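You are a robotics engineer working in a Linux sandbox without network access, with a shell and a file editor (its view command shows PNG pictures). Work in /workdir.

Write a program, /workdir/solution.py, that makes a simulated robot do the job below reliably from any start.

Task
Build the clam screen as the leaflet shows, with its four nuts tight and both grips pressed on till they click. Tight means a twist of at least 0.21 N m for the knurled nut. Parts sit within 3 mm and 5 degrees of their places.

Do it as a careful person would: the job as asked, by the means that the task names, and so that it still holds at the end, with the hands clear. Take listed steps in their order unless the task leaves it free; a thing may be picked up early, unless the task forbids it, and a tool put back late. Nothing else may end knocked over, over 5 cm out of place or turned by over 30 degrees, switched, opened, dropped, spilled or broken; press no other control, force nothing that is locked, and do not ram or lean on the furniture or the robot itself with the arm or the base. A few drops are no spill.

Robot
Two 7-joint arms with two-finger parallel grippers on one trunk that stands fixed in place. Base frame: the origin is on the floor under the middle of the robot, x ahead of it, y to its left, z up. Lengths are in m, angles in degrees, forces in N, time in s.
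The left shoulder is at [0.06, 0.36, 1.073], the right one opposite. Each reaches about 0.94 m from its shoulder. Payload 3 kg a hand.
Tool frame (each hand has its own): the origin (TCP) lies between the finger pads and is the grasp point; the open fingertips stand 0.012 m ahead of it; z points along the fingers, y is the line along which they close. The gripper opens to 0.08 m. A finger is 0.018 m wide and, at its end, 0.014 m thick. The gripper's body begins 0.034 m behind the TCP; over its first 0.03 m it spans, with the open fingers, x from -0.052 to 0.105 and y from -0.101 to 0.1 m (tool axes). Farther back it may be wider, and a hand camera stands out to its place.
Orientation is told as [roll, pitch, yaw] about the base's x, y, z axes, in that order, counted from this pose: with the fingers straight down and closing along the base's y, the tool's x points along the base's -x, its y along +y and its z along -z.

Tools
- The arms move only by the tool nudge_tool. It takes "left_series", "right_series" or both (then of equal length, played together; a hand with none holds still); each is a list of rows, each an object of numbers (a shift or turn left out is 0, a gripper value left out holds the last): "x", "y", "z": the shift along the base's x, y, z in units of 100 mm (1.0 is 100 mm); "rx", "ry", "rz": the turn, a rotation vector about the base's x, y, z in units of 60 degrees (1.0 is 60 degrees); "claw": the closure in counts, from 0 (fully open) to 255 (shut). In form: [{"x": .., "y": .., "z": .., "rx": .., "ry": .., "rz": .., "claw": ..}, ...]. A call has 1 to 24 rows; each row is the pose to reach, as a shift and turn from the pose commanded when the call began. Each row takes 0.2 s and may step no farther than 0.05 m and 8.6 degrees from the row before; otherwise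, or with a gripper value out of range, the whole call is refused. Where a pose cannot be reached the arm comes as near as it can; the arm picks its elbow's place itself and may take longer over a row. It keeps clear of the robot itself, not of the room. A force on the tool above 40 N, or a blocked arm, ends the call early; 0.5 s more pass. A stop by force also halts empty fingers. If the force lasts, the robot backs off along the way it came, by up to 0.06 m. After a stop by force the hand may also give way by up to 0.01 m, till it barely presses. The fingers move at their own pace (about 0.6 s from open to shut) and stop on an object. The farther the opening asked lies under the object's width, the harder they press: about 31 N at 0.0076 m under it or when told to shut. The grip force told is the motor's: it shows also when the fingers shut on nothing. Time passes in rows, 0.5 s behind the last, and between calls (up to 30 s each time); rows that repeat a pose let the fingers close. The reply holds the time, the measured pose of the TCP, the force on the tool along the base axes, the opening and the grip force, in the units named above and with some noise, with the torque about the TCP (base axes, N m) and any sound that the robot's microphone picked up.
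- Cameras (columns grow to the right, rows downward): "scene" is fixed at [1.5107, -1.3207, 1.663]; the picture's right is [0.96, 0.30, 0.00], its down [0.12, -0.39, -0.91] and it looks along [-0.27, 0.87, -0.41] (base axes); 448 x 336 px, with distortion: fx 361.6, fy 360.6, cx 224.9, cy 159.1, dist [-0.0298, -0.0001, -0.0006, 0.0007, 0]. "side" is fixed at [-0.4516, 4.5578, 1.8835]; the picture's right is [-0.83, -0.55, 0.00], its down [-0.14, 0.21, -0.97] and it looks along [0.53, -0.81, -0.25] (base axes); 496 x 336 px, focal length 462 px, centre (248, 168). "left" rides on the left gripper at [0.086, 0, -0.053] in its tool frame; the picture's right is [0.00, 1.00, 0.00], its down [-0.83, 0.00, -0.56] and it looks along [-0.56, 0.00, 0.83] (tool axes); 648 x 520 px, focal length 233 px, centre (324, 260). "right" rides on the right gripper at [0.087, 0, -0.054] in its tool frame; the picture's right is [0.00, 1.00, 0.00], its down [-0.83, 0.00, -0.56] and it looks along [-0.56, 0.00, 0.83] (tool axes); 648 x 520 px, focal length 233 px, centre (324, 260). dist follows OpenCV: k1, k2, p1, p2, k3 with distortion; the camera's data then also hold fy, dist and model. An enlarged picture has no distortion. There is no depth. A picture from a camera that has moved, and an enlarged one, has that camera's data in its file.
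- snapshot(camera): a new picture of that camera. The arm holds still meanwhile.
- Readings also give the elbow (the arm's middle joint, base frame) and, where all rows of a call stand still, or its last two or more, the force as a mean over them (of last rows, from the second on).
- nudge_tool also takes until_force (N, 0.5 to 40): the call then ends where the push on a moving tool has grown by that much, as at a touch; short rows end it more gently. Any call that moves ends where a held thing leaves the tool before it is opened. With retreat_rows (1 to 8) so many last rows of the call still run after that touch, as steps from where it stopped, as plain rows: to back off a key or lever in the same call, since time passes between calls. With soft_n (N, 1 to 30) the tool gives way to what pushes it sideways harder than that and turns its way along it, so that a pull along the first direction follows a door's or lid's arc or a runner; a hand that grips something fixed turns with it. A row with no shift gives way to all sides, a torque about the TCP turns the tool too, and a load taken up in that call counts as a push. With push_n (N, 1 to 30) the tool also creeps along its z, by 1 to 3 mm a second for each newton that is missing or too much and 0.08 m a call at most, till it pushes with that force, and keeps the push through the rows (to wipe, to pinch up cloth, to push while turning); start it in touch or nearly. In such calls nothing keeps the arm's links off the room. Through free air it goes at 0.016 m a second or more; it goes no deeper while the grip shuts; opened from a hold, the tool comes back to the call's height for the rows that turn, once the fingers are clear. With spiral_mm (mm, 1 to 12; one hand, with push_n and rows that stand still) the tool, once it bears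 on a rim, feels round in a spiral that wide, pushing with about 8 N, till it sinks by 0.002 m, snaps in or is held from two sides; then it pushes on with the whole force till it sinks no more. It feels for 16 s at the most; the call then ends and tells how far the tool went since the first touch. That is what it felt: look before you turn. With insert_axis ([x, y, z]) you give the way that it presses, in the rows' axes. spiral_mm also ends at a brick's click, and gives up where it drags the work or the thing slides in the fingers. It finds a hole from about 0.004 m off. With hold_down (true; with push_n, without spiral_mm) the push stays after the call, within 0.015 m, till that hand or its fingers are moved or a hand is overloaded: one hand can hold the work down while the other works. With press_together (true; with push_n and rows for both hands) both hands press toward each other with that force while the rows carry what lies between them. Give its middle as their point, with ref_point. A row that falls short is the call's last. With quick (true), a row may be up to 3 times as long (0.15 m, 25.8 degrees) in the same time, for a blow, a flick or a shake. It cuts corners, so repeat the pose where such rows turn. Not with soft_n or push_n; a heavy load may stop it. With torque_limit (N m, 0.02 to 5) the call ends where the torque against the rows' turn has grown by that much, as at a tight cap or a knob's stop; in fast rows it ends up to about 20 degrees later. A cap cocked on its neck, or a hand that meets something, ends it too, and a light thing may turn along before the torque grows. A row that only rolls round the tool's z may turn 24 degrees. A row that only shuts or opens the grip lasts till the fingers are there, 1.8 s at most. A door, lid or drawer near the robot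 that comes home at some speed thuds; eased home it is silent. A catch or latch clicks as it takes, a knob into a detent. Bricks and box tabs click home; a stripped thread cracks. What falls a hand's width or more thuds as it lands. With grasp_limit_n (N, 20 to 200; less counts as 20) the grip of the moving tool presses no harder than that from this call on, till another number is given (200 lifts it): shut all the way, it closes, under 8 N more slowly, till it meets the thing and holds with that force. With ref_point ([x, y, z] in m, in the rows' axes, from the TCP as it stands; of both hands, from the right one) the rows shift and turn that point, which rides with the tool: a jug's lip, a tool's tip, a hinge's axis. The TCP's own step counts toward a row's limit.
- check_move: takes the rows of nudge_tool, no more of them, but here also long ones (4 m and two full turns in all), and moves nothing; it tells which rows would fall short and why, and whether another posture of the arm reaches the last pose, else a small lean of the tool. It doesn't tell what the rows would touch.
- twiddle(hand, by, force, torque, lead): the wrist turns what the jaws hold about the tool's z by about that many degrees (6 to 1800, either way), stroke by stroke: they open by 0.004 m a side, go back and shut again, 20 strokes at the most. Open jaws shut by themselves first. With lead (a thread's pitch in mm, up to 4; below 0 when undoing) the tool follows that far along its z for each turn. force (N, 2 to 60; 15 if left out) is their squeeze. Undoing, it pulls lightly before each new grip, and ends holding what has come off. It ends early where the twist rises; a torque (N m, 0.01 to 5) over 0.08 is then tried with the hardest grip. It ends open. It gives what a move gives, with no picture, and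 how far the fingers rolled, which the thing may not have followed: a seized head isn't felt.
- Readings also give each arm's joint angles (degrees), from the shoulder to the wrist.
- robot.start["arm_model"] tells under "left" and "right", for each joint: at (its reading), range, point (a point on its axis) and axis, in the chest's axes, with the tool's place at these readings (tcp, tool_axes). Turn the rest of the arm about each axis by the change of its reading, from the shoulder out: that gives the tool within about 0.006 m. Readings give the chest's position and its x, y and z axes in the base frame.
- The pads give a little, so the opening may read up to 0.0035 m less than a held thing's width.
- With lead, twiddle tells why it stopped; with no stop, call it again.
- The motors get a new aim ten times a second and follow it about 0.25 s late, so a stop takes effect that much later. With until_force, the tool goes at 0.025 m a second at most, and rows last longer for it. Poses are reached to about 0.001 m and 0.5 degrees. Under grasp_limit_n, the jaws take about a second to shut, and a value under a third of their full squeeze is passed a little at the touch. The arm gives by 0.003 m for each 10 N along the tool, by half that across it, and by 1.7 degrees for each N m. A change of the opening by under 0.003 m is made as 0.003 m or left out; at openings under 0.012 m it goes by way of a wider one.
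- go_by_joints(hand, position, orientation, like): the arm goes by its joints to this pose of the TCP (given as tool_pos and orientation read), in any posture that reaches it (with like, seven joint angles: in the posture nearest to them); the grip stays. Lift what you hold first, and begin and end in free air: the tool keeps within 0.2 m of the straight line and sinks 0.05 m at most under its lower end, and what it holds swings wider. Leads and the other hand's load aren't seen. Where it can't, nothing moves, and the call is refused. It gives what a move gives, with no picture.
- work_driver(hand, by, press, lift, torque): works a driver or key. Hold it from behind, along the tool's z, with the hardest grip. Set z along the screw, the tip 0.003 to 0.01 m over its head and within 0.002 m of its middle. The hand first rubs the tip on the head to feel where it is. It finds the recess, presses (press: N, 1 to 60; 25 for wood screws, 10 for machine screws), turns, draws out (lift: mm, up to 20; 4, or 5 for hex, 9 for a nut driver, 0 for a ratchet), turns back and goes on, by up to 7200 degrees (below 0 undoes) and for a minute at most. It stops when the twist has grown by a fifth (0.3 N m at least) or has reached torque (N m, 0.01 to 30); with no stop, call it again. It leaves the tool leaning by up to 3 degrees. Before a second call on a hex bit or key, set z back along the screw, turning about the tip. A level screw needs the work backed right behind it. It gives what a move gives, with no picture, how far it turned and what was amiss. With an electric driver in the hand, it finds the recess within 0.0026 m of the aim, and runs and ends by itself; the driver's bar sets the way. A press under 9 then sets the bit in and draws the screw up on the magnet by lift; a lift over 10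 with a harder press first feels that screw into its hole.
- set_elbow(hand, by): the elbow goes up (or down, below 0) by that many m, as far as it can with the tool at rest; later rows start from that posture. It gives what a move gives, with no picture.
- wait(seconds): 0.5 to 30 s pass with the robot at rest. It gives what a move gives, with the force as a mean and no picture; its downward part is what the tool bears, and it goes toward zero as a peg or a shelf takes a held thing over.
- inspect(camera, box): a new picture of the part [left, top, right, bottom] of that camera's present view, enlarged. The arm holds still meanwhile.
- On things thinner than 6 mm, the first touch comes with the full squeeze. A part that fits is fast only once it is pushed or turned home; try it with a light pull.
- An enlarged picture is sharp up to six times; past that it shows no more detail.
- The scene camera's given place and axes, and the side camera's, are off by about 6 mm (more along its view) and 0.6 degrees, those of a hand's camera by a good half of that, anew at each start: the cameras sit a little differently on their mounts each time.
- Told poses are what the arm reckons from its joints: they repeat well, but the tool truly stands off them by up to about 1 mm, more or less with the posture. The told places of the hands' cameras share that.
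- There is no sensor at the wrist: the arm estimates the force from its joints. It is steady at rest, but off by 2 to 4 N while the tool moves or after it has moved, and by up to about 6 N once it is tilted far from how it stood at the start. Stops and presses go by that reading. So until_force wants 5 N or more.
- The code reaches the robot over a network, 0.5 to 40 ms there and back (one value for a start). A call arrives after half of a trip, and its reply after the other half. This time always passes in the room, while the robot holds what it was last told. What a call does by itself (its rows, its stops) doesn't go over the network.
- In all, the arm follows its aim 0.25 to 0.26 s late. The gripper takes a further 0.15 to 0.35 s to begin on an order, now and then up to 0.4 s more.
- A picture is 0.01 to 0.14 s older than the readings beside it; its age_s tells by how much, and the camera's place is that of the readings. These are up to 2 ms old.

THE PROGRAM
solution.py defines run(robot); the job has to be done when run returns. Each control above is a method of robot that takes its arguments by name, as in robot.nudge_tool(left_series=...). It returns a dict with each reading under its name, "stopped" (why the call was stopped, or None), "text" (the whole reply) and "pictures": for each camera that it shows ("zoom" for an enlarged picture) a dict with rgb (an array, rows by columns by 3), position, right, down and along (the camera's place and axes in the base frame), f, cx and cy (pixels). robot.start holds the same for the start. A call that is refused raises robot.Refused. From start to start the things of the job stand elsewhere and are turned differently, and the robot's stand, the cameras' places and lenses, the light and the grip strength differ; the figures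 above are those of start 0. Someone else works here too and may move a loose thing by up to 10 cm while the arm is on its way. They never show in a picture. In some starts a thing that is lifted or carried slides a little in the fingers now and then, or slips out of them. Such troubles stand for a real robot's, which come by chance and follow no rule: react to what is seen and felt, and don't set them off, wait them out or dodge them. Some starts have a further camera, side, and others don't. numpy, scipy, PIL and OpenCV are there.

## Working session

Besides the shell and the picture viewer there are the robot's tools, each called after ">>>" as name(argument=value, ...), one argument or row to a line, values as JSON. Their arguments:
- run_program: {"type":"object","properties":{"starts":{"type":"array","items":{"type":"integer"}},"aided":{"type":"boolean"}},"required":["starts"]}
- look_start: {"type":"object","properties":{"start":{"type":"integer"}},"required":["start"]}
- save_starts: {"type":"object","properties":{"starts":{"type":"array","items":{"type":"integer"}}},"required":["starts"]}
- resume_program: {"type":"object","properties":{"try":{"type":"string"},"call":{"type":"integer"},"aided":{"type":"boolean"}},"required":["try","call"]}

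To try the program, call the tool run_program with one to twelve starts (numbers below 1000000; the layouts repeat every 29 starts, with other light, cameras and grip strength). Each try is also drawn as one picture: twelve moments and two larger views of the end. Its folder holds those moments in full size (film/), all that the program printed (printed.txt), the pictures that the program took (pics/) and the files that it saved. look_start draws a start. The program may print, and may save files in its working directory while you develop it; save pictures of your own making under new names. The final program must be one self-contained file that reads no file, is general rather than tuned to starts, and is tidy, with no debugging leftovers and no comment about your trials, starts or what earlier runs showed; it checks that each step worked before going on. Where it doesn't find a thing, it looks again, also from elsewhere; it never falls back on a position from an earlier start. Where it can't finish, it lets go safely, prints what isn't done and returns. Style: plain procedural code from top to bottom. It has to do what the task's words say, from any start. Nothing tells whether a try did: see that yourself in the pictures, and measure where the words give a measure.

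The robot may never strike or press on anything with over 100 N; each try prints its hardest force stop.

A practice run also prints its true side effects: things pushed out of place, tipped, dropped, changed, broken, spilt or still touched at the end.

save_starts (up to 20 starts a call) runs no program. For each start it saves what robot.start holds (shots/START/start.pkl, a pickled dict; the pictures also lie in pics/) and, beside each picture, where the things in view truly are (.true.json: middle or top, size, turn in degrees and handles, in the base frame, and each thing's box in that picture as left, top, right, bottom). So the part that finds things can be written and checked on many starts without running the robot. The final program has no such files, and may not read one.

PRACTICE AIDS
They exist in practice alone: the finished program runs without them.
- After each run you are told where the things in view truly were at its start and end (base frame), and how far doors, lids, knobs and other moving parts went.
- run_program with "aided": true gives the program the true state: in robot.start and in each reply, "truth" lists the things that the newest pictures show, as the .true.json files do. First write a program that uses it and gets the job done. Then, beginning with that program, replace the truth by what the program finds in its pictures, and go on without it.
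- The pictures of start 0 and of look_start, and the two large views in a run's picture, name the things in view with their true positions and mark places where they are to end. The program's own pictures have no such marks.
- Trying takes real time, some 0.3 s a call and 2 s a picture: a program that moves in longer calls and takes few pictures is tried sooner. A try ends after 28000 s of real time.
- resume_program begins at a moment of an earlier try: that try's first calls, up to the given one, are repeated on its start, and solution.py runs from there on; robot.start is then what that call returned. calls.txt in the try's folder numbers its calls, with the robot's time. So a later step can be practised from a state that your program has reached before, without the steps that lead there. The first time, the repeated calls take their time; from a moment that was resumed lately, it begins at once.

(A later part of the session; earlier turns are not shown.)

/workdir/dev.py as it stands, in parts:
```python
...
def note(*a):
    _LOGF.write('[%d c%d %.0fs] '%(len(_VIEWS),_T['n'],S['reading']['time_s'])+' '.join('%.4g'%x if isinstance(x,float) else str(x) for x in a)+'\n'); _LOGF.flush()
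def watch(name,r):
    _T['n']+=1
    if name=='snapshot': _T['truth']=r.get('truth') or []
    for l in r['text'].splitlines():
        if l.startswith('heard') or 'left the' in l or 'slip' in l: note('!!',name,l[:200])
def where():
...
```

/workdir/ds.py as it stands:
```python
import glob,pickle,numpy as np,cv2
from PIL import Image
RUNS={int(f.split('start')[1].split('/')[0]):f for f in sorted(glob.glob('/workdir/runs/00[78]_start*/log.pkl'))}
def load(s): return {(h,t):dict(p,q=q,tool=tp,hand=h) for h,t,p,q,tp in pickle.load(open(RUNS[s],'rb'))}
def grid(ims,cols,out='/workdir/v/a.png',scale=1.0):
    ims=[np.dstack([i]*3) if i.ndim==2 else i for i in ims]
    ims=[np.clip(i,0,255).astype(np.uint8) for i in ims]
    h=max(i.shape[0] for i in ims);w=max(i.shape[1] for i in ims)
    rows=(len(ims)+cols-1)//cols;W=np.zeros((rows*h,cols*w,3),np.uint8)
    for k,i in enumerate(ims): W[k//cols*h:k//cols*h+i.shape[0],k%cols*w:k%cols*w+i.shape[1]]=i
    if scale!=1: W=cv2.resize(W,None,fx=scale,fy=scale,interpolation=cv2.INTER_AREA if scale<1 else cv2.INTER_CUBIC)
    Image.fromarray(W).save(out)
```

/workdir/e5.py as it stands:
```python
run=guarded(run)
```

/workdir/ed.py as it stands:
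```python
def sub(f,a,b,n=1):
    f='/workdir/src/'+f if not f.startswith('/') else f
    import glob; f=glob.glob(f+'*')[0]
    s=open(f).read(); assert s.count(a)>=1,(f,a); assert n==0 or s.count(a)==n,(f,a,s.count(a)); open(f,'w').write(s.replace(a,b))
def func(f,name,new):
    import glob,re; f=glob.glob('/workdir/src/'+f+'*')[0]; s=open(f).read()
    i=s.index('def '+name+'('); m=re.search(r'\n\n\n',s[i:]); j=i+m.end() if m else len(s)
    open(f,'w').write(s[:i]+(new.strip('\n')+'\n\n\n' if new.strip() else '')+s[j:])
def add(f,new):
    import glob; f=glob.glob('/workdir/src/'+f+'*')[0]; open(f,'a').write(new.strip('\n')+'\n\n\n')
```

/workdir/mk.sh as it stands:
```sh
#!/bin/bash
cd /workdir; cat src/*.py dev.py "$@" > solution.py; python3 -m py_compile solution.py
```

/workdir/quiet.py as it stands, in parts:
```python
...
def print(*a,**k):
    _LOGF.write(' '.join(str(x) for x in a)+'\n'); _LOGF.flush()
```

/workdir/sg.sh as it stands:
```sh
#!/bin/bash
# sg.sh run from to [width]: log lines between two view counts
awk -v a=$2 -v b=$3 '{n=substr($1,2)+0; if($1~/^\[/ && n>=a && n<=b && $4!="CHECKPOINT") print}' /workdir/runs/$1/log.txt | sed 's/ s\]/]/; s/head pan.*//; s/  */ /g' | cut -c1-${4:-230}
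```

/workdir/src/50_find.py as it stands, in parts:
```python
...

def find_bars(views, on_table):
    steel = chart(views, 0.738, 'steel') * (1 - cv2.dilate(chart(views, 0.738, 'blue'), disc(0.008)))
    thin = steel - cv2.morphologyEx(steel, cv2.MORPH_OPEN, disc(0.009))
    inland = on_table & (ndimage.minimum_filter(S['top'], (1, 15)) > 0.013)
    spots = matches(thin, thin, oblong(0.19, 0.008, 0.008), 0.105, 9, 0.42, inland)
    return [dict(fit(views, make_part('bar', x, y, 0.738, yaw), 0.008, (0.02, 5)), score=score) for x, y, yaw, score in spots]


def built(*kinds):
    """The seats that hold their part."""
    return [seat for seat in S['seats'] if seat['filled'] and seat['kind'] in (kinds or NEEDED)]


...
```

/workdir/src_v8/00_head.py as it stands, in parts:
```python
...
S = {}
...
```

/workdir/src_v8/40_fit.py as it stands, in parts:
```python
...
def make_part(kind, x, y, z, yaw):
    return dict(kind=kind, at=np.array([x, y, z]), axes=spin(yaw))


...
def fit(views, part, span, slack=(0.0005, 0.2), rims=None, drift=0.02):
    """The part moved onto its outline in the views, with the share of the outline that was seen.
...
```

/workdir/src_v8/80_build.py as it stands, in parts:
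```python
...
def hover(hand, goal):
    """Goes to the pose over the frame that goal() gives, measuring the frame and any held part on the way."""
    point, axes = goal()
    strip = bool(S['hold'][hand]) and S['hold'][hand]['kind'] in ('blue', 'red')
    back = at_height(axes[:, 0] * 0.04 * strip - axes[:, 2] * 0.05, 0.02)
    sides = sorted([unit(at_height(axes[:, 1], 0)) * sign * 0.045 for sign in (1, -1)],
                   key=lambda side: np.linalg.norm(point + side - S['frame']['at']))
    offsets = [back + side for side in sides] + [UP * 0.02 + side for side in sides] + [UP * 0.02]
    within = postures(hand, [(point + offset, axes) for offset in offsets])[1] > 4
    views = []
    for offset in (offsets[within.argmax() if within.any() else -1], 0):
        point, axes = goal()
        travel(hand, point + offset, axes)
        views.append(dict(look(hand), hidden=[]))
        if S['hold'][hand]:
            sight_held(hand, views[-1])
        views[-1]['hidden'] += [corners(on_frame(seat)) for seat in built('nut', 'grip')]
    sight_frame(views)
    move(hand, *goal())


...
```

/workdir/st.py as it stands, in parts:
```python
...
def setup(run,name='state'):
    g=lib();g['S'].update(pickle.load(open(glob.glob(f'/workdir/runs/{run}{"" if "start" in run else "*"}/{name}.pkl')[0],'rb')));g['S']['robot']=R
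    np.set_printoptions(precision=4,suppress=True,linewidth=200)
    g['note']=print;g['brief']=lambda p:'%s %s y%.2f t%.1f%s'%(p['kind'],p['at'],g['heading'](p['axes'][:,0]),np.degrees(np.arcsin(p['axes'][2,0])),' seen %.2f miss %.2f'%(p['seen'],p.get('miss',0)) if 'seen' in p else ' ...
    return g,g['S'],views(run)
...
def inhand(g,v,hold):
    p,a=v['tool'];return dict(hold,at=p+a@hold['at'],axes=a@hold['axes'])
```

View /workdir/v/a.png

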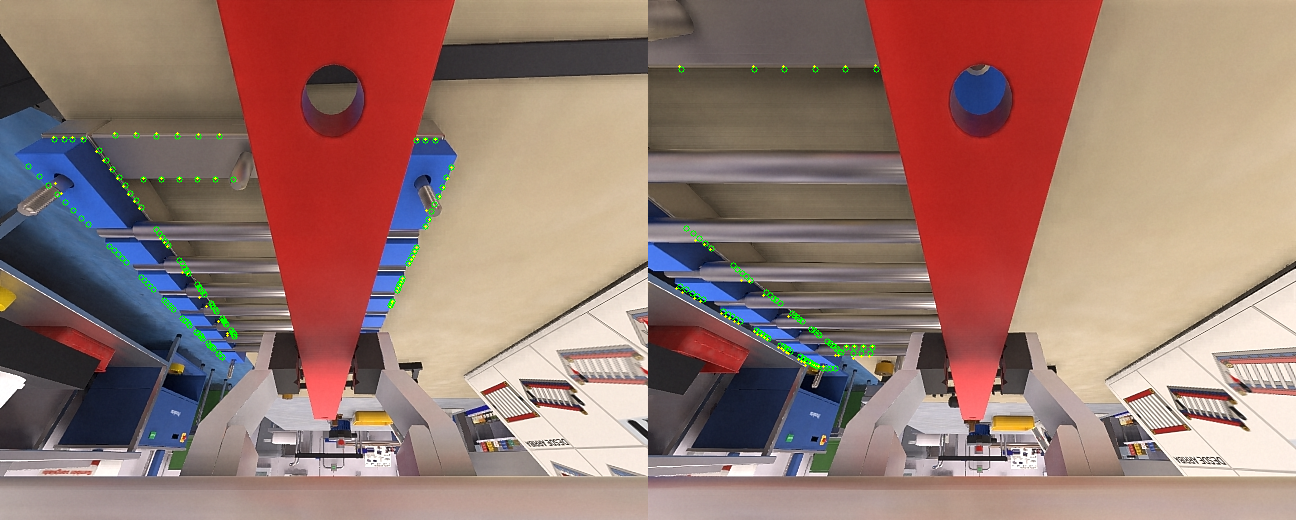

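```bash
cd /workdir && cat > t47.py <<'P'
from st import *
import sys,re
rows=[]
for run in sorted(glob.glob('runs/037*')):
    run=run[5:]; g,S,V=setup(run); g['note']=lambda *a:0
    for m in re.finditer(r'\[(\d+) c\d+ \d+s\] frame frame',open('runs/%s/log.txt'%run).read()):
        n=int(m[1]); vs=V[n-2:n]
        for s,f in zip(S['seats'],vs[0]['filled']): s['filled']=f
        if not g['built']('bar'): continue
        S['frame']=vs[0]['frame']; before=g['make_frame'](g['place_of'](S['frame']))
        t=[t for t in vs[0]['truth']+vs[1]['truth'] if t['name']=='screen frame']
        out=[len(g['built']())]
        for kinds in (('nut','grip'),('nut','grip','bar')):
            for v in vs:
                v['hidden']=([g['corners'](inhand(g,v,v['held']))] if v['held'] else [])+[g['corners'](g['on_frame'](s)) for s in g['built'](*kinds)]
            f=g['fit'](vs,before,0.005,(0.00002,0.01),g['frame_rims'](),0.0015)
            e=(np.array(t[0]['centre'])-f['at'])[:2]*1000 if t else [np.nan]*2
            wrong=[g['fit'](vs,dict(before,at=before['at']+d),0.005,(0.00002,0.01),g['frame_rims'](),0.0015)['seen'] for d in (np.array([0.03,0,0]),np.array([0,0.033,0]))]
            out+=[f['seen'],np.hypot(*e),*wrong]
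        rows.append(out)
rows=np.array(rows)
for k in np.unique(rows[:,0]):
    r=rows[rows[:,0]==k]; print(int(k),len(r),'| seen min %.2f med %.2f err max %.1f mean %.2f wrong max %.2f %.2f'%(r[:,1].min(),np.median(r[:,1]),np.nanmax(r[:,2]),np.nanmean(r[:,2]),r[:,3].max(),r[:,4].max()),'| seen min %.2f med %.2f err max %.1f mean %.2f wrong max %.2f %.2f'%(r[:,5].min(),np.median(r[:,5]),np.nanmax(r[:,6]),np.nanmean(r[:,6]),r[:,7].max(),r[:,8].max()))
P
python3 t47.py
```

```text
3 12 | seen min 0.80 med 0.93 err max 2.6 mean 1.00 wrong max 0.23 0.64 | seen min 0.80 med 0.94 err max 2.6 mean 1.00 wrong max 0.23 0.72
4 12 | seen min 0.76 med 0.94 err max 1.7 mean 0.92 wrong max 0.25 0.60 | seen min 0.77 med 0.96 err max 1.7 mean 0.93 wrong max 0.24 0.67
5 12 | seen min 0.76 med 0.91 err max 2.4 mean 1.12 wrong max 0.24 0.67 | seen min 0.78 med 0.94 err max 2.5 mean 1.14 wrong max 0.22 0.70
6 12 | seen min 0.69 med 0.83 err max 1.8 mean 0.92 wrong max 0.23 0.58 | seen min 0.76 med 0.88 err max 1.8 mean 0.91 wrong max 0.25 0.66
7 12 | seen min 0.68 med 0.83 err max 2.4 mean 1.01 wrong max 0.22 0.55 | seen min 0.73 med 0.92 err max 2.4 mean 1.00 wrong max 0.23 0.57
8 12 | seen min 0.62 med 0.75 err max 2.5 mean 0.95 wrong max 0.21 0.48 | seen min 0.73 med 0.92 err max 2.5 mean 0.96 wrong max 0.27 0.55
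9 13 | seen min 0.32 med 0.48 err max 1.7 mean 0.73 wrong max 0.18 0.41 | seen min 0.54 med 0.64 err max 1.5 mean 0.65 wrong max 0.27 0.40
10 12 | seen min 0.85 med 0.91 err max 2.3 mean 0.95 wrong max 0.25 0.82 | seen min 0.81 med 0.91 err max 2.0 mean 0.86 wrong max 0.26 0.83
11 12 | seen min 0.84 med 0.91 err max 1.4 mean 1.02 wrong max 0.27 0.66 | seen min 0.87 med 0.94 err max 1.4 mean 0.97 wrong max 0.37 0.62
12 12 | seen min 0.84 med 0.91 err max 2.0 mean 0.93 wrong max 0.33 0.77 | seen min 0.86 med 0.94 err max 1.7 mean 0.83 wrong max 0.38 0.82
13 13 | seen min 0.81 med 0.96 err max 1.3 mean 0.79 wrong max 0.42 0.84 | seen min 0.88 med 0.97 err max 1.3 mean 0.80 wrong max 0.45 0.81
14 12 | seen min 0.75 med 0.95 err max 2.3 mean 1.16 wrong max 0.29 0.90 | seen min 0.77 med 0.94 err max 2.3 mean 1.13 wrong max 0.30 0.90
15 12 | seen min 0.89 med 0.93 err max 2.2 mean 1.02 wrong max 0.17 0.86 | seen min 0.90 med 0.98 err max 2.2 mean 1.05 wrong max 0.17 0.84
16 24 | seen min 0.80 med 0.94 err max 2.1 mean 1.02 wrong max 0.31 0.82 | seen min 0.80 med 0.99 err max 1.9 mean 0.98 wrong max 0.31 0.78
17 12 | seen min 0.89 med 0.92 err max 1.7 mean 1.12 wrong max 0.12 0.78 | seen min 0.96 med 0.99 err max 1.7 mean 1.14 wrong max 0.12 0.76
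```

```bash
cd /workdir && python3 - <<'P'
from ed import *
sub('80',"for seat in built('nut', 'grip')]\n    sight_frame","for seat in built('bar', 'nut', 'grip')]\n    sight_frame")
P
./sg.sh 037_start612 1 48 330 | grep -E 'stock|plan.*bar' | head -4;  ./sg.sh 037_start617 20 26 250 | grep -v lie; ./sg.sh 037_start637 18 28 250 | grep -v lie;  ./sg.sh 037_start634 100 106 200 | grep -v lie
```

```text
[17 c38 63s] stock frame [ 0.8168 -0.1312 0.7305] y87.38 t-0.1 seen 0.99 miss 0.50 bl bl ba ba ba ba ba ba ba re re nu nu nu nu gr gr ['E-0,1,-1 y0 t0', 'E-1,1,-0 y0 t0', 'E-1,4,4 y-0 t90', 'E0,4,4 y-0 t90', 'E0,4,4 y0 t90', 'E-1,4,4 y-0 t90', 'E0,3,3 y0 t90', 'E-1,3,3 y-0 t90', 'E1,5,6 y0 t90', 'E-0,0,-0 y0 t0', 'E-1,0,-0 y0 t0
[43 c162 324s] plan 1.886 right bar [ 0.6696 -0.4656 0.7338] y102.74 t0.7 seen 0.95 miss 0.72 bar [ 0.6722 -0.1883 0.752 ] y0.51 t-0.0 [ 1. 0. -0.]
[48 c184 361s] plan 2.43 right bar [ 0.7119 -0.4557 0.7338] y103.00 t0.8 seen 0.95 miss 0.71 bar [ 0.6712 -0.156 0.752 ] y-179.63 t-0.0 [ 1. 0. -0.]
[21 c55 115s] take left grip [ 0.5808 -0.0067 0.732 ] y-89.62 t-0.2 seen 0.95 miss 0.73 other 1.44 -> grip [ 0.5811 -0.0063 0.732 ] y-89.77 t-0.7 seen 0.96 miss 0.62 other 1.94 E-0,0,-0 y-0 t88 hold [0. 0. 0.004] 0.039 1.94
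[21 c58 120s] gripped l [ 0.5814 -0.0061 0.736 ] off [0.3 0.3 0. ] F [1.2, 0.0, -0.5] T [-0.07, 0.0, 0.13] w 0.0224 30.3 
[21 c62 131s] set l [0.72 0.5222 0.7367] off [-0. 0.2 -0.3] F [0.3, -1.2, 0.0] T [0.18, 0.02, 0.21] w 0.0224 30.5 
[21 c64 134s] shift right 10.57 nut [ 0.602 -0.26 0.729] y-169.55 t0.0 nut
[23 c69 145s] take right nut [ 0.6272 -0.0371 0.729 ] y-0.00 t-0.0 seen 0.79 miss 0.00 -> nut [ 0.6278 -0.0371 0.729 ] y-0.00 t-0.0 seen 1.00 miss 0.34 E-1,0,0 t0 hold [0. 0. 0.0055] 0.042 1.996
[23 c72 152s] gripped r [ 0.6276 -0.0365 0.735 ] off [-0.2 0.6 0.5] F [-1.4, 0.9, 4.1] T [0.18, -0.22, 0.24] w 0.0275 29.9 
[23 c76 162s] set r [ 0.6018 -0.2599 0.7359] off [-0.2 0.1 0.9] F [-1.9, -0.7, 2.6] T [0.03, -0.27, 0.08] w 0.0275 30.5 
[23 c78 165s] shift right 2.703 grip [ 0.702 -0.478 0.7325] y-10.41 t0.0 grip
[25 c82 172s] take right grip [ 0.5356 -0.0926 0.7325] y-37.25 t-0.2 seen 0.93 miss 0.89 other 1.94 -> grip [ 0.5361 -0.0922 0.732 ] y-38.15 t-0.7 seen 1.00 miss 0.23 other 1.66 E-0,0,0 y-1 t88 hold [0. 0. 0.004] 0.039 1.68
[25 c84 175s] TROUBLE the fingers do not get round the grip take < shift_part < bring_frame < build
[18 c40 64s] cal left [7, 7, 8, 4] 14 [0.5 1. 0.9] [ 0.03 -0.19 -0.03] dz 0.3 res 0.16 0.37 sd [0.4 0.5 0.4 2.4 2.4 1.5 0.3]
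[18 c40 64s] seated blue 4 0.00 0.0
[18 c40 64s] stock frame [ 0.765 -0.074 0.7301] y94.00 t-0.0 seen 0.90 miss 1.20 ti bl ba ba ba ba ba ba ba re re nu nu nu nu gr gr ['E-2,-0,-1 y0 t90', 'E-0,1,-1 y-0 t0', 'E-1,0,0 y0 t90', 'E-1,1,1 y1 t90', 'E-1,0,0 y0 t90', 'E-0,0,-1 y1 t90', 'E-1,
[18 c40 64s] shift left 10.02 nut [0.612 0.168 0.729] y-154.18 t0.0 nut
[20 c44 88s] take left nut [0.6231 0.105 0.729 ] y0.00 t-0.0 seen 0.86 miss 0.00 -> nut [0.623 0.105 0.729] y0.00 t0.0 seen 1.00 miss 0.40 X hold [0. 0. 0.0055] 0.042 1.875
[20 c47 94s] gripped l [0.6233 0.1054 0.7346] off [0.3 0.4 0.1] F [0.6, 0.0, -0.8] T [0.08, 0.05, 0.0] w 0.0273 32.7 
[20 c51 105s] set l [0.6119 0.1678 0.735 ] off [-0.1 -0.2 0. ] F [-1.0, 0.7, -0.7] T [0.1, 0.01, 0.07] w 0.0273 33.2 
[20 c53 108s] shift left 10.51 nut [0.6 0.234 0.729] y-148.13 t0.0 nut
[22 c57 118s] take left nut [0.6089 0.014 0.729 ] y0.00 t-0.0 seen 0.82 miss 0.00 -> nut [0.6083 0.0136 0.729 ] y-0.00 t0.0 seen 1.00 miss 0.61 E-0,0,0 t0 hold [0. 0. 0.0055] 0.042 1.982
[22 c60 124s] gripped l [0.609 0.0137 0.7347] off [0.7 0.1 0.2] F [-1.0, -1.4, -1.7] T [0.17, 0.1, 0.18] w 0.0273 32.6 
[22 c64 134s] set l [0.6001 0.2339 0.7351] off [ 0.1 -0.1 0.1] F [-0.8, 0.2, -1.8] T [0.04, -0.16, -0.04] w 0.0273 33.4 
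[22 c66 137s] shift left 3.283 grip [0.706 0.438 0.7325] y6.88 t0.0 grip
[24 c70 145s] take left grip [ 0.584 -0.0629 0.7328] y-52.74 t0.1 seen 0.94 miss 0.97 other 1.62 -> grip [ 0.5833 -0.0629 0.732 ] y-51.83 t-0.5 seen 0.99 miss 0.39 other 1.83 E-0,-0,0 y-0 t88 hold [0. 0. 0.004] 0.039 2.068
[24 c73 151s] gripped l [ 0.5829 -0.063 0.7358] off [-0.4 -0.1 -0.2] F [-0.2, -1.7, -1.9] T [0.2, 0.04, 0.06] w 0 25.8 
[24 c73 151s] TROUBLE the fingers do not hold the grip check_hold < take < shift_part < bring_frame < build
[28 c86 175s] seated blue 4 0.00 0.0
[28 c86 175s] stock frame [ 0.7648 -0.0741 0.7303] y93.79 t0.0 seen 0.91 miss 1.03 ti bl ba ba ba ba ba ba ba re re nu nu nu nu gr gr ['E-3,0,-2 y0 t90', 'E-1,1,-1 y-0 t0', 'E-0,1,-0 y0 t90', 'E-1,1,-1 y1 t90', 'E-0,0,-1 y1 t90', 'E-1,1,1 y0 t90', 'E
[28 c86 175s] shift left 2.95 grip [0.708 0.436 0.7325] y6.69 t0.0 grip
[100 c436 917s] nut depth 6.0
[100 c436 917s] carried nut E-0,0,0 t0 w 0.0269 39.9
[101 c438 919s] nut depth 6.0
[101 c438 919s] carried nut E-0,0,-0 t0 w 0.0269 40.0
[101 c438 919s] frame frame [ 0.6498 -0.0517 0.73 ] y99.67 t0.0 seen 0.94 miss 0.43 E1,1,0 y-1 t0
[101 c440 922s] entry r [ 0.7557 -0.1705 0.7942] off [-0.5 0. -0.3] F [1.4, -2.2, -1.8] T [0.32, 0.17, 0.09] w 0.0269 40 
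[101 c442 928s] felt 8.2 [ 0.9 -2.5 -2.1] False
[101 c443 929s] down 5.9 [ 0.7 -2.4 -1.7] True
[101 c446 995s] twiddle r [ 0.7563 -0.1708 0.7836] off [0. 0. 0.] F [-0.2, -1.7, -2.2] T [0.29, -0.03, -0.02] w 0.0429 0 fingers rolled: 960.0 | strokes: 6
[101 c449 1061s] twiddle r [ 0.7567 -0.1706 0.7826] off [0. 0. 0.] F [0.1, -2.0, -1.0] T [0.23, 0.05, -0.13] w 0.0429 0.1 fingers rolled: 960.0 | strokes: 6
[101 c452 1099s] twiddle r [ 0.757 -0.1699 0.7844] off [0. 0. 0.] F [1.3, -0.6, 0.2] T [0.08, 0.07, -0.09] w 0.0417 0.2 the twist at the wrist rose to the torque asked for fingers rolled: 245.0 | stro
[102 c481 1143s] twists 39.6 [False, False, False, False, True, True, True] [52.0]
[102 c482 1144s] plan 1.747 left nut [0.612 0.454 0.729] y99.66 t0.0 nut [0.5433 0.0671 0.774 ] y139.67 t0.0 [ 0. -0. 0.]
[104 c487 1151s] take left nut [0.612 0.454 0.729] y99.66 t0.0 -> nut [0.6118 0.4533 0.729 ] y99.66 t-0.0 seen 0.98 miss 0.60 E-1,1,-0 t0 hold [0. 0. 0.0055] 0.042 1.711
[104 c490 1157s] gripped l [0.6112 0.453 0.7343] off [-0.6 -0.3 -0.2] F [0.8, -0.6, 1.7] T [0.13, 0.06, 0.15] w 0.0273 40.1 
[105 c493 1163s] nut depth 5.5
[105 c493 1163s] carried nut E-0,0,0 t1 w 0.0273 39.8
[106 c495 1164s] nut depth 6.0
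[106 c495 1164s] carried nut E-1,-0,-0 t1 w 0.0273 40.2
[106 c495 1164s] frame frame [ 0.6504 -0.0512 0.73 ] y100.14 t-0.0 seen 0.83 miss 0.76 E1,0,0 y-0 t0
[106 c497 1167s] entry l [0.5421 0.0667 0.7943] off [-0.9 -0.1 -0.2] F [0.2, 0.5, 1.7] T [0.14, 0.15, 0.0] w 0.0273 40.1 
[106 c499 1173s] felt 13.8 [-4.3 2.2 15.2] False
[106 c500 1174s] down 13.7 [-5.3 2. 21.4] False
```

```bash
cd /workdir && cat > t48.py <<'P'
from st import *
g,S,V=setup('037_start612','blue')
print([g['brief'](p) for p in g['loose']('bar')][-2:])
p=min(g['loose']('bar'),key=lambda p:p['at'][0]); print(g['brief'](p))
top=g['heights'](g['things'](but=p))
print(len(g['ways_to_take']('right',p,True)))
im=np.clip((top-0.72)/0.03,0,1)*255
im=cv2.cvtColor(im.astype(np.uint8),cv2.COLOR_GRAY2BGR)
c=g['cell_of'](g['corners'](p)); im[c]=(0,0,255)
im=im[::-1,::-1][20:290,480:760]
cv2.imwrite('v/a.png',np.hstack([cv2.resize(im,None,fx=2,fy=2,interpolation=0)[:520],V[1]['rgb'][...,::-1] if V[1]['hand']=='right' else V[3]['rgb'][...,::-1]]))
P
python3 t48.py
```

```text
['bar [ 0.8823 -0.4161  0.7345] y103.08 t0.9 seen 0.87 miss 1.09', 'bar [ 0.6269 -0.4768  0.7321] y102.56 t0.9 seen 0.91 miss 0.88']
bar [ 0.6269 -0.4768  0.7321] y102.56 t0.9 seen 0.91 miss 0.88
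0
```

View /workdir/v/a.png

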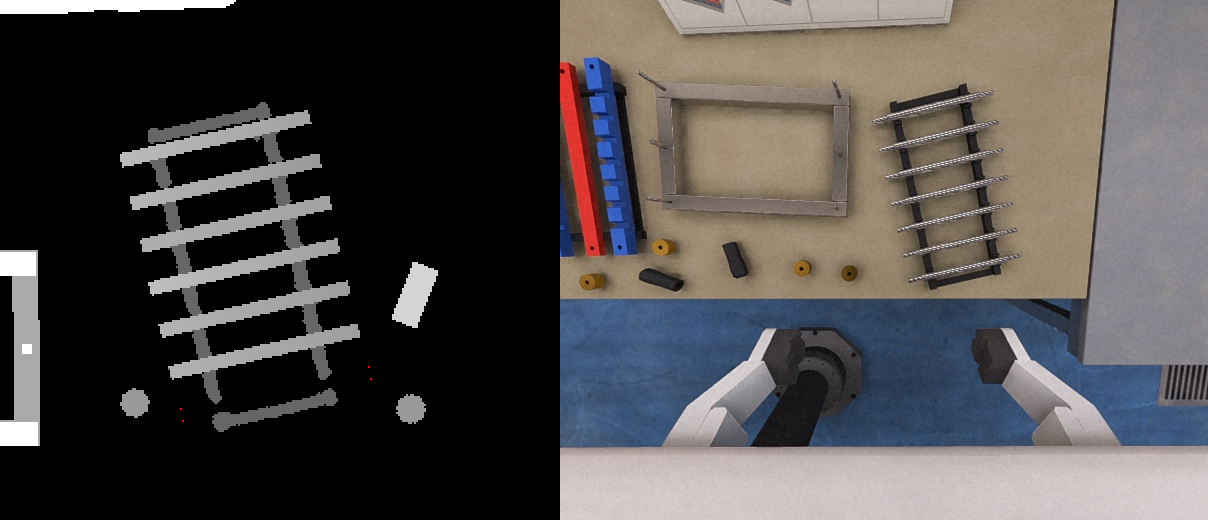

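```bash
cd /workdir && python3 - <<'P'
from ed import *
sub('50',"def find_bars(",'''def fit_bar(views, bar):
    """Fits a bar from afar; a level one that is found a little under the height of the rack rests on it."""
    found = fit(views, bar, 0.008, (0.02, 5))
    return fit(views, bar, 0.008) if 0.73 < found['at'][2] < bar['at'][2] and abs(found['axes'][2, 0]) < 0.05 else found


def find_bars(''')
sub('50',"dict(fit(views, make_part('bar', x, y, 0.738, yaw), 0.008, (0.02, 5)), score=score)","dict(fit_bar(views, make_part('bar', x, y, 0.738, yaw)), score=score)")
P
cat > t49.py <<'P'
from st import *
import sys
for run in sorted(glob.glob('runs/037*'))+sorted(glob.glob('runs/036*')):
    run=run[5:]; g,S,V=setup(run,'stock0'); g['note']=lambda *a:0
    vs=[g['mounted'](v) for v in V[0:4]]
    T=np.array([t['centre'] for v in vs for t in v['truth'] if t['name']=='screen bar'])
    bars=sorted(g['find_loose'](vs,'bar'),key=lambda p:-p['seen']-p['score'])
    e=np.array([min(T-b['at'],key=np.linalg.norm) for b in bars[:7]])*1000
    print(run,len(bars),'err',np.abs(e).max(0).round(1),'seen %.2f'%min(b['seen'] for b in bars[:7]),'old',np.round([min(b['at'][2] for b in g['loose']('bar')),min(b['seen'] for b in g['loose']('bar'))],3),[(round(b['seen'],2),round(b['score'],2)) for b in bars[7:]])
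P
python3 t49.py
```

```text
037_start609 7 err [0.5 1.8 0.7] seen 0.86 old [0.735 0.883] []
037_start611 7 err [1.1 1.  1.2] seen 0.99 old [0.738 0.975] []
037_start612 7 err [0.7 1.2 0.4] seen 0.85 old [0.732 0.868] []
037_start613 7 err [1.5 1.3 2.5] seen 0.96 old [0.738 0.958] []
037_start615 7 err [2.2 1.5 2. ] seen 0.67 old [0.739 0.667] []
037_start617 7 err [0.8 1.1 1.3] seen 0.91 old [0.738 0.908] []
037_start618 7 err [18.6 14.3 27.1] seen 0.79 old [0.741 0.792] []
037_start633 7 err [0.9 0.9 0.9] seen 0.82 old [0.738 0.825] []
037_start634 7 err [0.8 1.5 1.3] seen 0.86 old [0.738 0.864] []
037_start635 7 err [1.5 1.3 2.1] seen 0.76 old [0.738 0.759] []
037_start636 7 err [1.8 1.5 1.3] seen 0.99 old [0.738 0.991] []
037_start637 7 err [1.5 1.  0.7] seen 0.78 old [0.736 0.775] []
036_start1 7 err [0.9 1.  0.8] seen 0.62 old [0.737 0.608] []
036_start11 7 err [0.6 0.7 0.2] seen 0.89 old [0.737 0.891] []
036_start18 7 err [1.3 1.1 2.6] seen 0.82 old [0.738 0.817] []
036_start20 7 err [2.  5.4 9.6] seen 0.75 old [0.738 0.75 ] []
036_start21 7 err [1.  0.9 1.9] seen 0.95 old [0.738 0.95 ] []
036_start23 7 err [1.5 2.  2. ] seen 0.83 old [0.739 0.831] []
036_start581 7 err [1.3 1.7 2.2] seen 0.77 old [0.739 0.767] []
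036_start604 7 err [0.5 1.5 2.6] seen 0.67 old [0.736 0.667] []
036_start605 7 err [1.1 1.5 1.2] seen 0.78 old [0.737 0.771] []
036_start606 7 err [1.9 1.2 2.1] seen 0.81 old [0.739 0.811] []
```

```bash
cd /workdir && cat > t50.py <<'P'
from st import *
import sys,re
for run in sorted(glob.glob('runs/037*'))+sorted(glob.glob('runs/036*')):
  run=run[5:]
  for m in re.finditer(r'\[(\d+) c\d+ \d+s\] CHECKPOINT (stock\d+)',open('runs/%s/log.txt'%run).read()):
    g,S,V=setup(run,m[2]); g['note']=lambda *a:0
    if len(g['built']('bar'))==7: break
    n=int(m[1]); vs=[g['mounted'](v) for v in (V[0:4] if m[2]=='stock0' else V[n-4:n])]
    T=np.array([t['centre'] for v in vs for t in v['truth'] if t['name']=='screen bar'])
    def both(views,bar):
        a=g['fit'](views,bar,0.008,(0.02,5)); b=g['fit'](views,bar,0.008)
        t=min(T,key=lambda t:np.linalg.norm(t-b['at']))
        if (abs(a['at'][2]-0.738)>0.005 or abs(t[2]-0.738)>0.003) and np.linalg.norm(t-b['at'])<0.04: print(run,m[2],'true z %.3f | free %.3f tilt %.1f %.2f %.2f | rack %.2f %.2f'%(t[2],a['at'][2],np.degrees(a['axes'][2,0]),a['seen'],a['miss'],b['seen'],b['miss']))
        return a
    g['fit_bar']=both; g['find_loose'](vs,'bar')
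P
python3 t50.py
```

```text
037_start612 stock0 true z 0.738 | free 0.732 tilt 0.9 0.91 0.88 | rack 0.91 1.01
037_start618 stock0 true z 0.738 | free 0.758 tilt -4.6 0.87 1.32 | rack 0.76 1.45
037_start618 stock0 true z 0.738 | free 0.762 tilt -5.1 0.92 1.12 | rack 0.73 1.59
037_start618 stock0 true z 0.738 | free 0.765 tilt -6.4 0.90 1.18 | rack 0.72 1.52
036_start20 stock0 true z 0.738 | free 0.748 tilt -1.4 0.86 1.31 | rack 0.78 1.41
036_start20 stock1 true z 0.738 | free 0.758 tilt -2.7 0.84 1.32 | rack 0.72 1.61
036_start20 stock1 true z 0.738 | free 0.755 tilt -1.5 0.87 1.30 | rack 0.75 1.59
036_start20 stock1 true z 0.738 | free 0.756 tilt -2.4 0.79 1.43 | rack 0.78 1.54
036_start20 stock1 true z 0.738 | free 0.753 tilt -2.2 0.82 1.42 | rack 0.76 1.63
036_start20 stock1 true z 0.738 | free 0.753 tilt -1.6 0.78 1.50 | rack 0.77 1.57
036_start20 stock1 true z 0.738 | free 0.755 tilt -2.8 0.83 1.33 | rack 0.74 1.71
036_start606 stock4 true z 0.726 | free 0.729 tilt -0.9 0.82 1.18 | rack 0.78 1.37
```

```bash
cd /workdir && python3 - <<'P'
from ed import *
func('50','fit_bar','''def fit_bar(views, bar):
    """Fits a bar from afar, at the height of its rack unless it clearly lies otherwise."""
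    free, racked = fit(views, bar, 0.008, (0.02, 5)), fit(views, bar, 0.008)
    return racked if free['at'][2] > 0.73 and racked['seen'] > 0.75 * free['seen'] else free
''')
P
python3 t49.py | cut -c1-80; ./fin.sh; ./mk.sh e5.py
```

```text
037_start609 7 err [0.5 1.8 0.7] seen 0.86 old [0.735 0.883] []
037_start611 7 err [1.2 1.1 0.2] seen 0.99 old [0.738 0.975] []
037_start612 7 err [0.7 1.2 0.4] seen 0.85 old [0.732 0.868] []
037_start613 7 err [0.6 0.9 0.3] seen 0.94 old [0.738 0.958] []
037_start615 7 err [1.9 1.2 0.4] seen 0.68 old [0.739 0.667] []
037_start617 7 err [0.8 1.1 0.4] seen 0.92 old [0.738 0.908] []
037_start618 7 err [3.4 0.7 0.7] seen 0.72 old [0.741 0.792] []
037_start633 7 err [0.8 0.9 0.1] seen 0.82 old [0.738 0.825] []
037_start634 7 err [0.7 1.3 0.3] seen 0.86 old [0.738 0.864] []
037_start635 7 err [1.  1.4 0.2] seen 0.77 old [0.738 0.759] []
037_start636 7 err [1.3 1.3 0.3] seen 0.99 old [0.738 0.991] []
037_start637 7 err [1.5 1.  0.3] seen 0.78 old [0.736 0.775] []
036_start1 7 err [0.9 0.9 0.2] seen 0.62 old [0.737 0.608] []
036_start11 7 err [0.6 0.7 0.1] seen 0.90 old [0.737 0.891] []
036_start18 7 err [1.1 1.2 0.2] seen 0.82 old [0.738 0.817] []
036_start20 7 err [1.8 0.6 0.4] seen 0.76 old [0.738 0.75 ] []
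036_start21 7 err [0.8 0.6 0.5] seen 0.95 old [0.738 0.95 ] []
036_start23 7 err [1.4 1.7 0.5] seen 0.82 old [0.739 0.831] []
036_start581 7 err [0.7 0.9 0.5] seen 0.76 old [0.739 0.767] []
036_start604 7 err [0.3 1.5 0.1] seen 0.67 old [0.736 0.667] []
036_start605 7 err [0.8 1.5 0.1] seen 0.78 old [0.737 0.771] []
036_start606 7 err [1.5 0.9 0.3] seen 0.83 old [0.739 0.811] []
unused []
1774 lines, longest 130
```

```bash
cd /workdir && python3 - <<'P'
from ed import *
sub('/workdir/dev.py',"    for l in r['text'].splitlines():\n        if l.startswith('heard')","    if r.get('stopped') and not any(k in r['stopped'] for k in ('as much as was asked','torque asked','left the','torque against','twist')): note('!! STOP',[f.name for f in traceback.extract_stack()[-6:-3]],r['stopped'][:200])\n    for l in r['text'].splitlines():\n        if l.startswith('heard')")
P
./mk.sh e5.py
```

```text
(no output)
```

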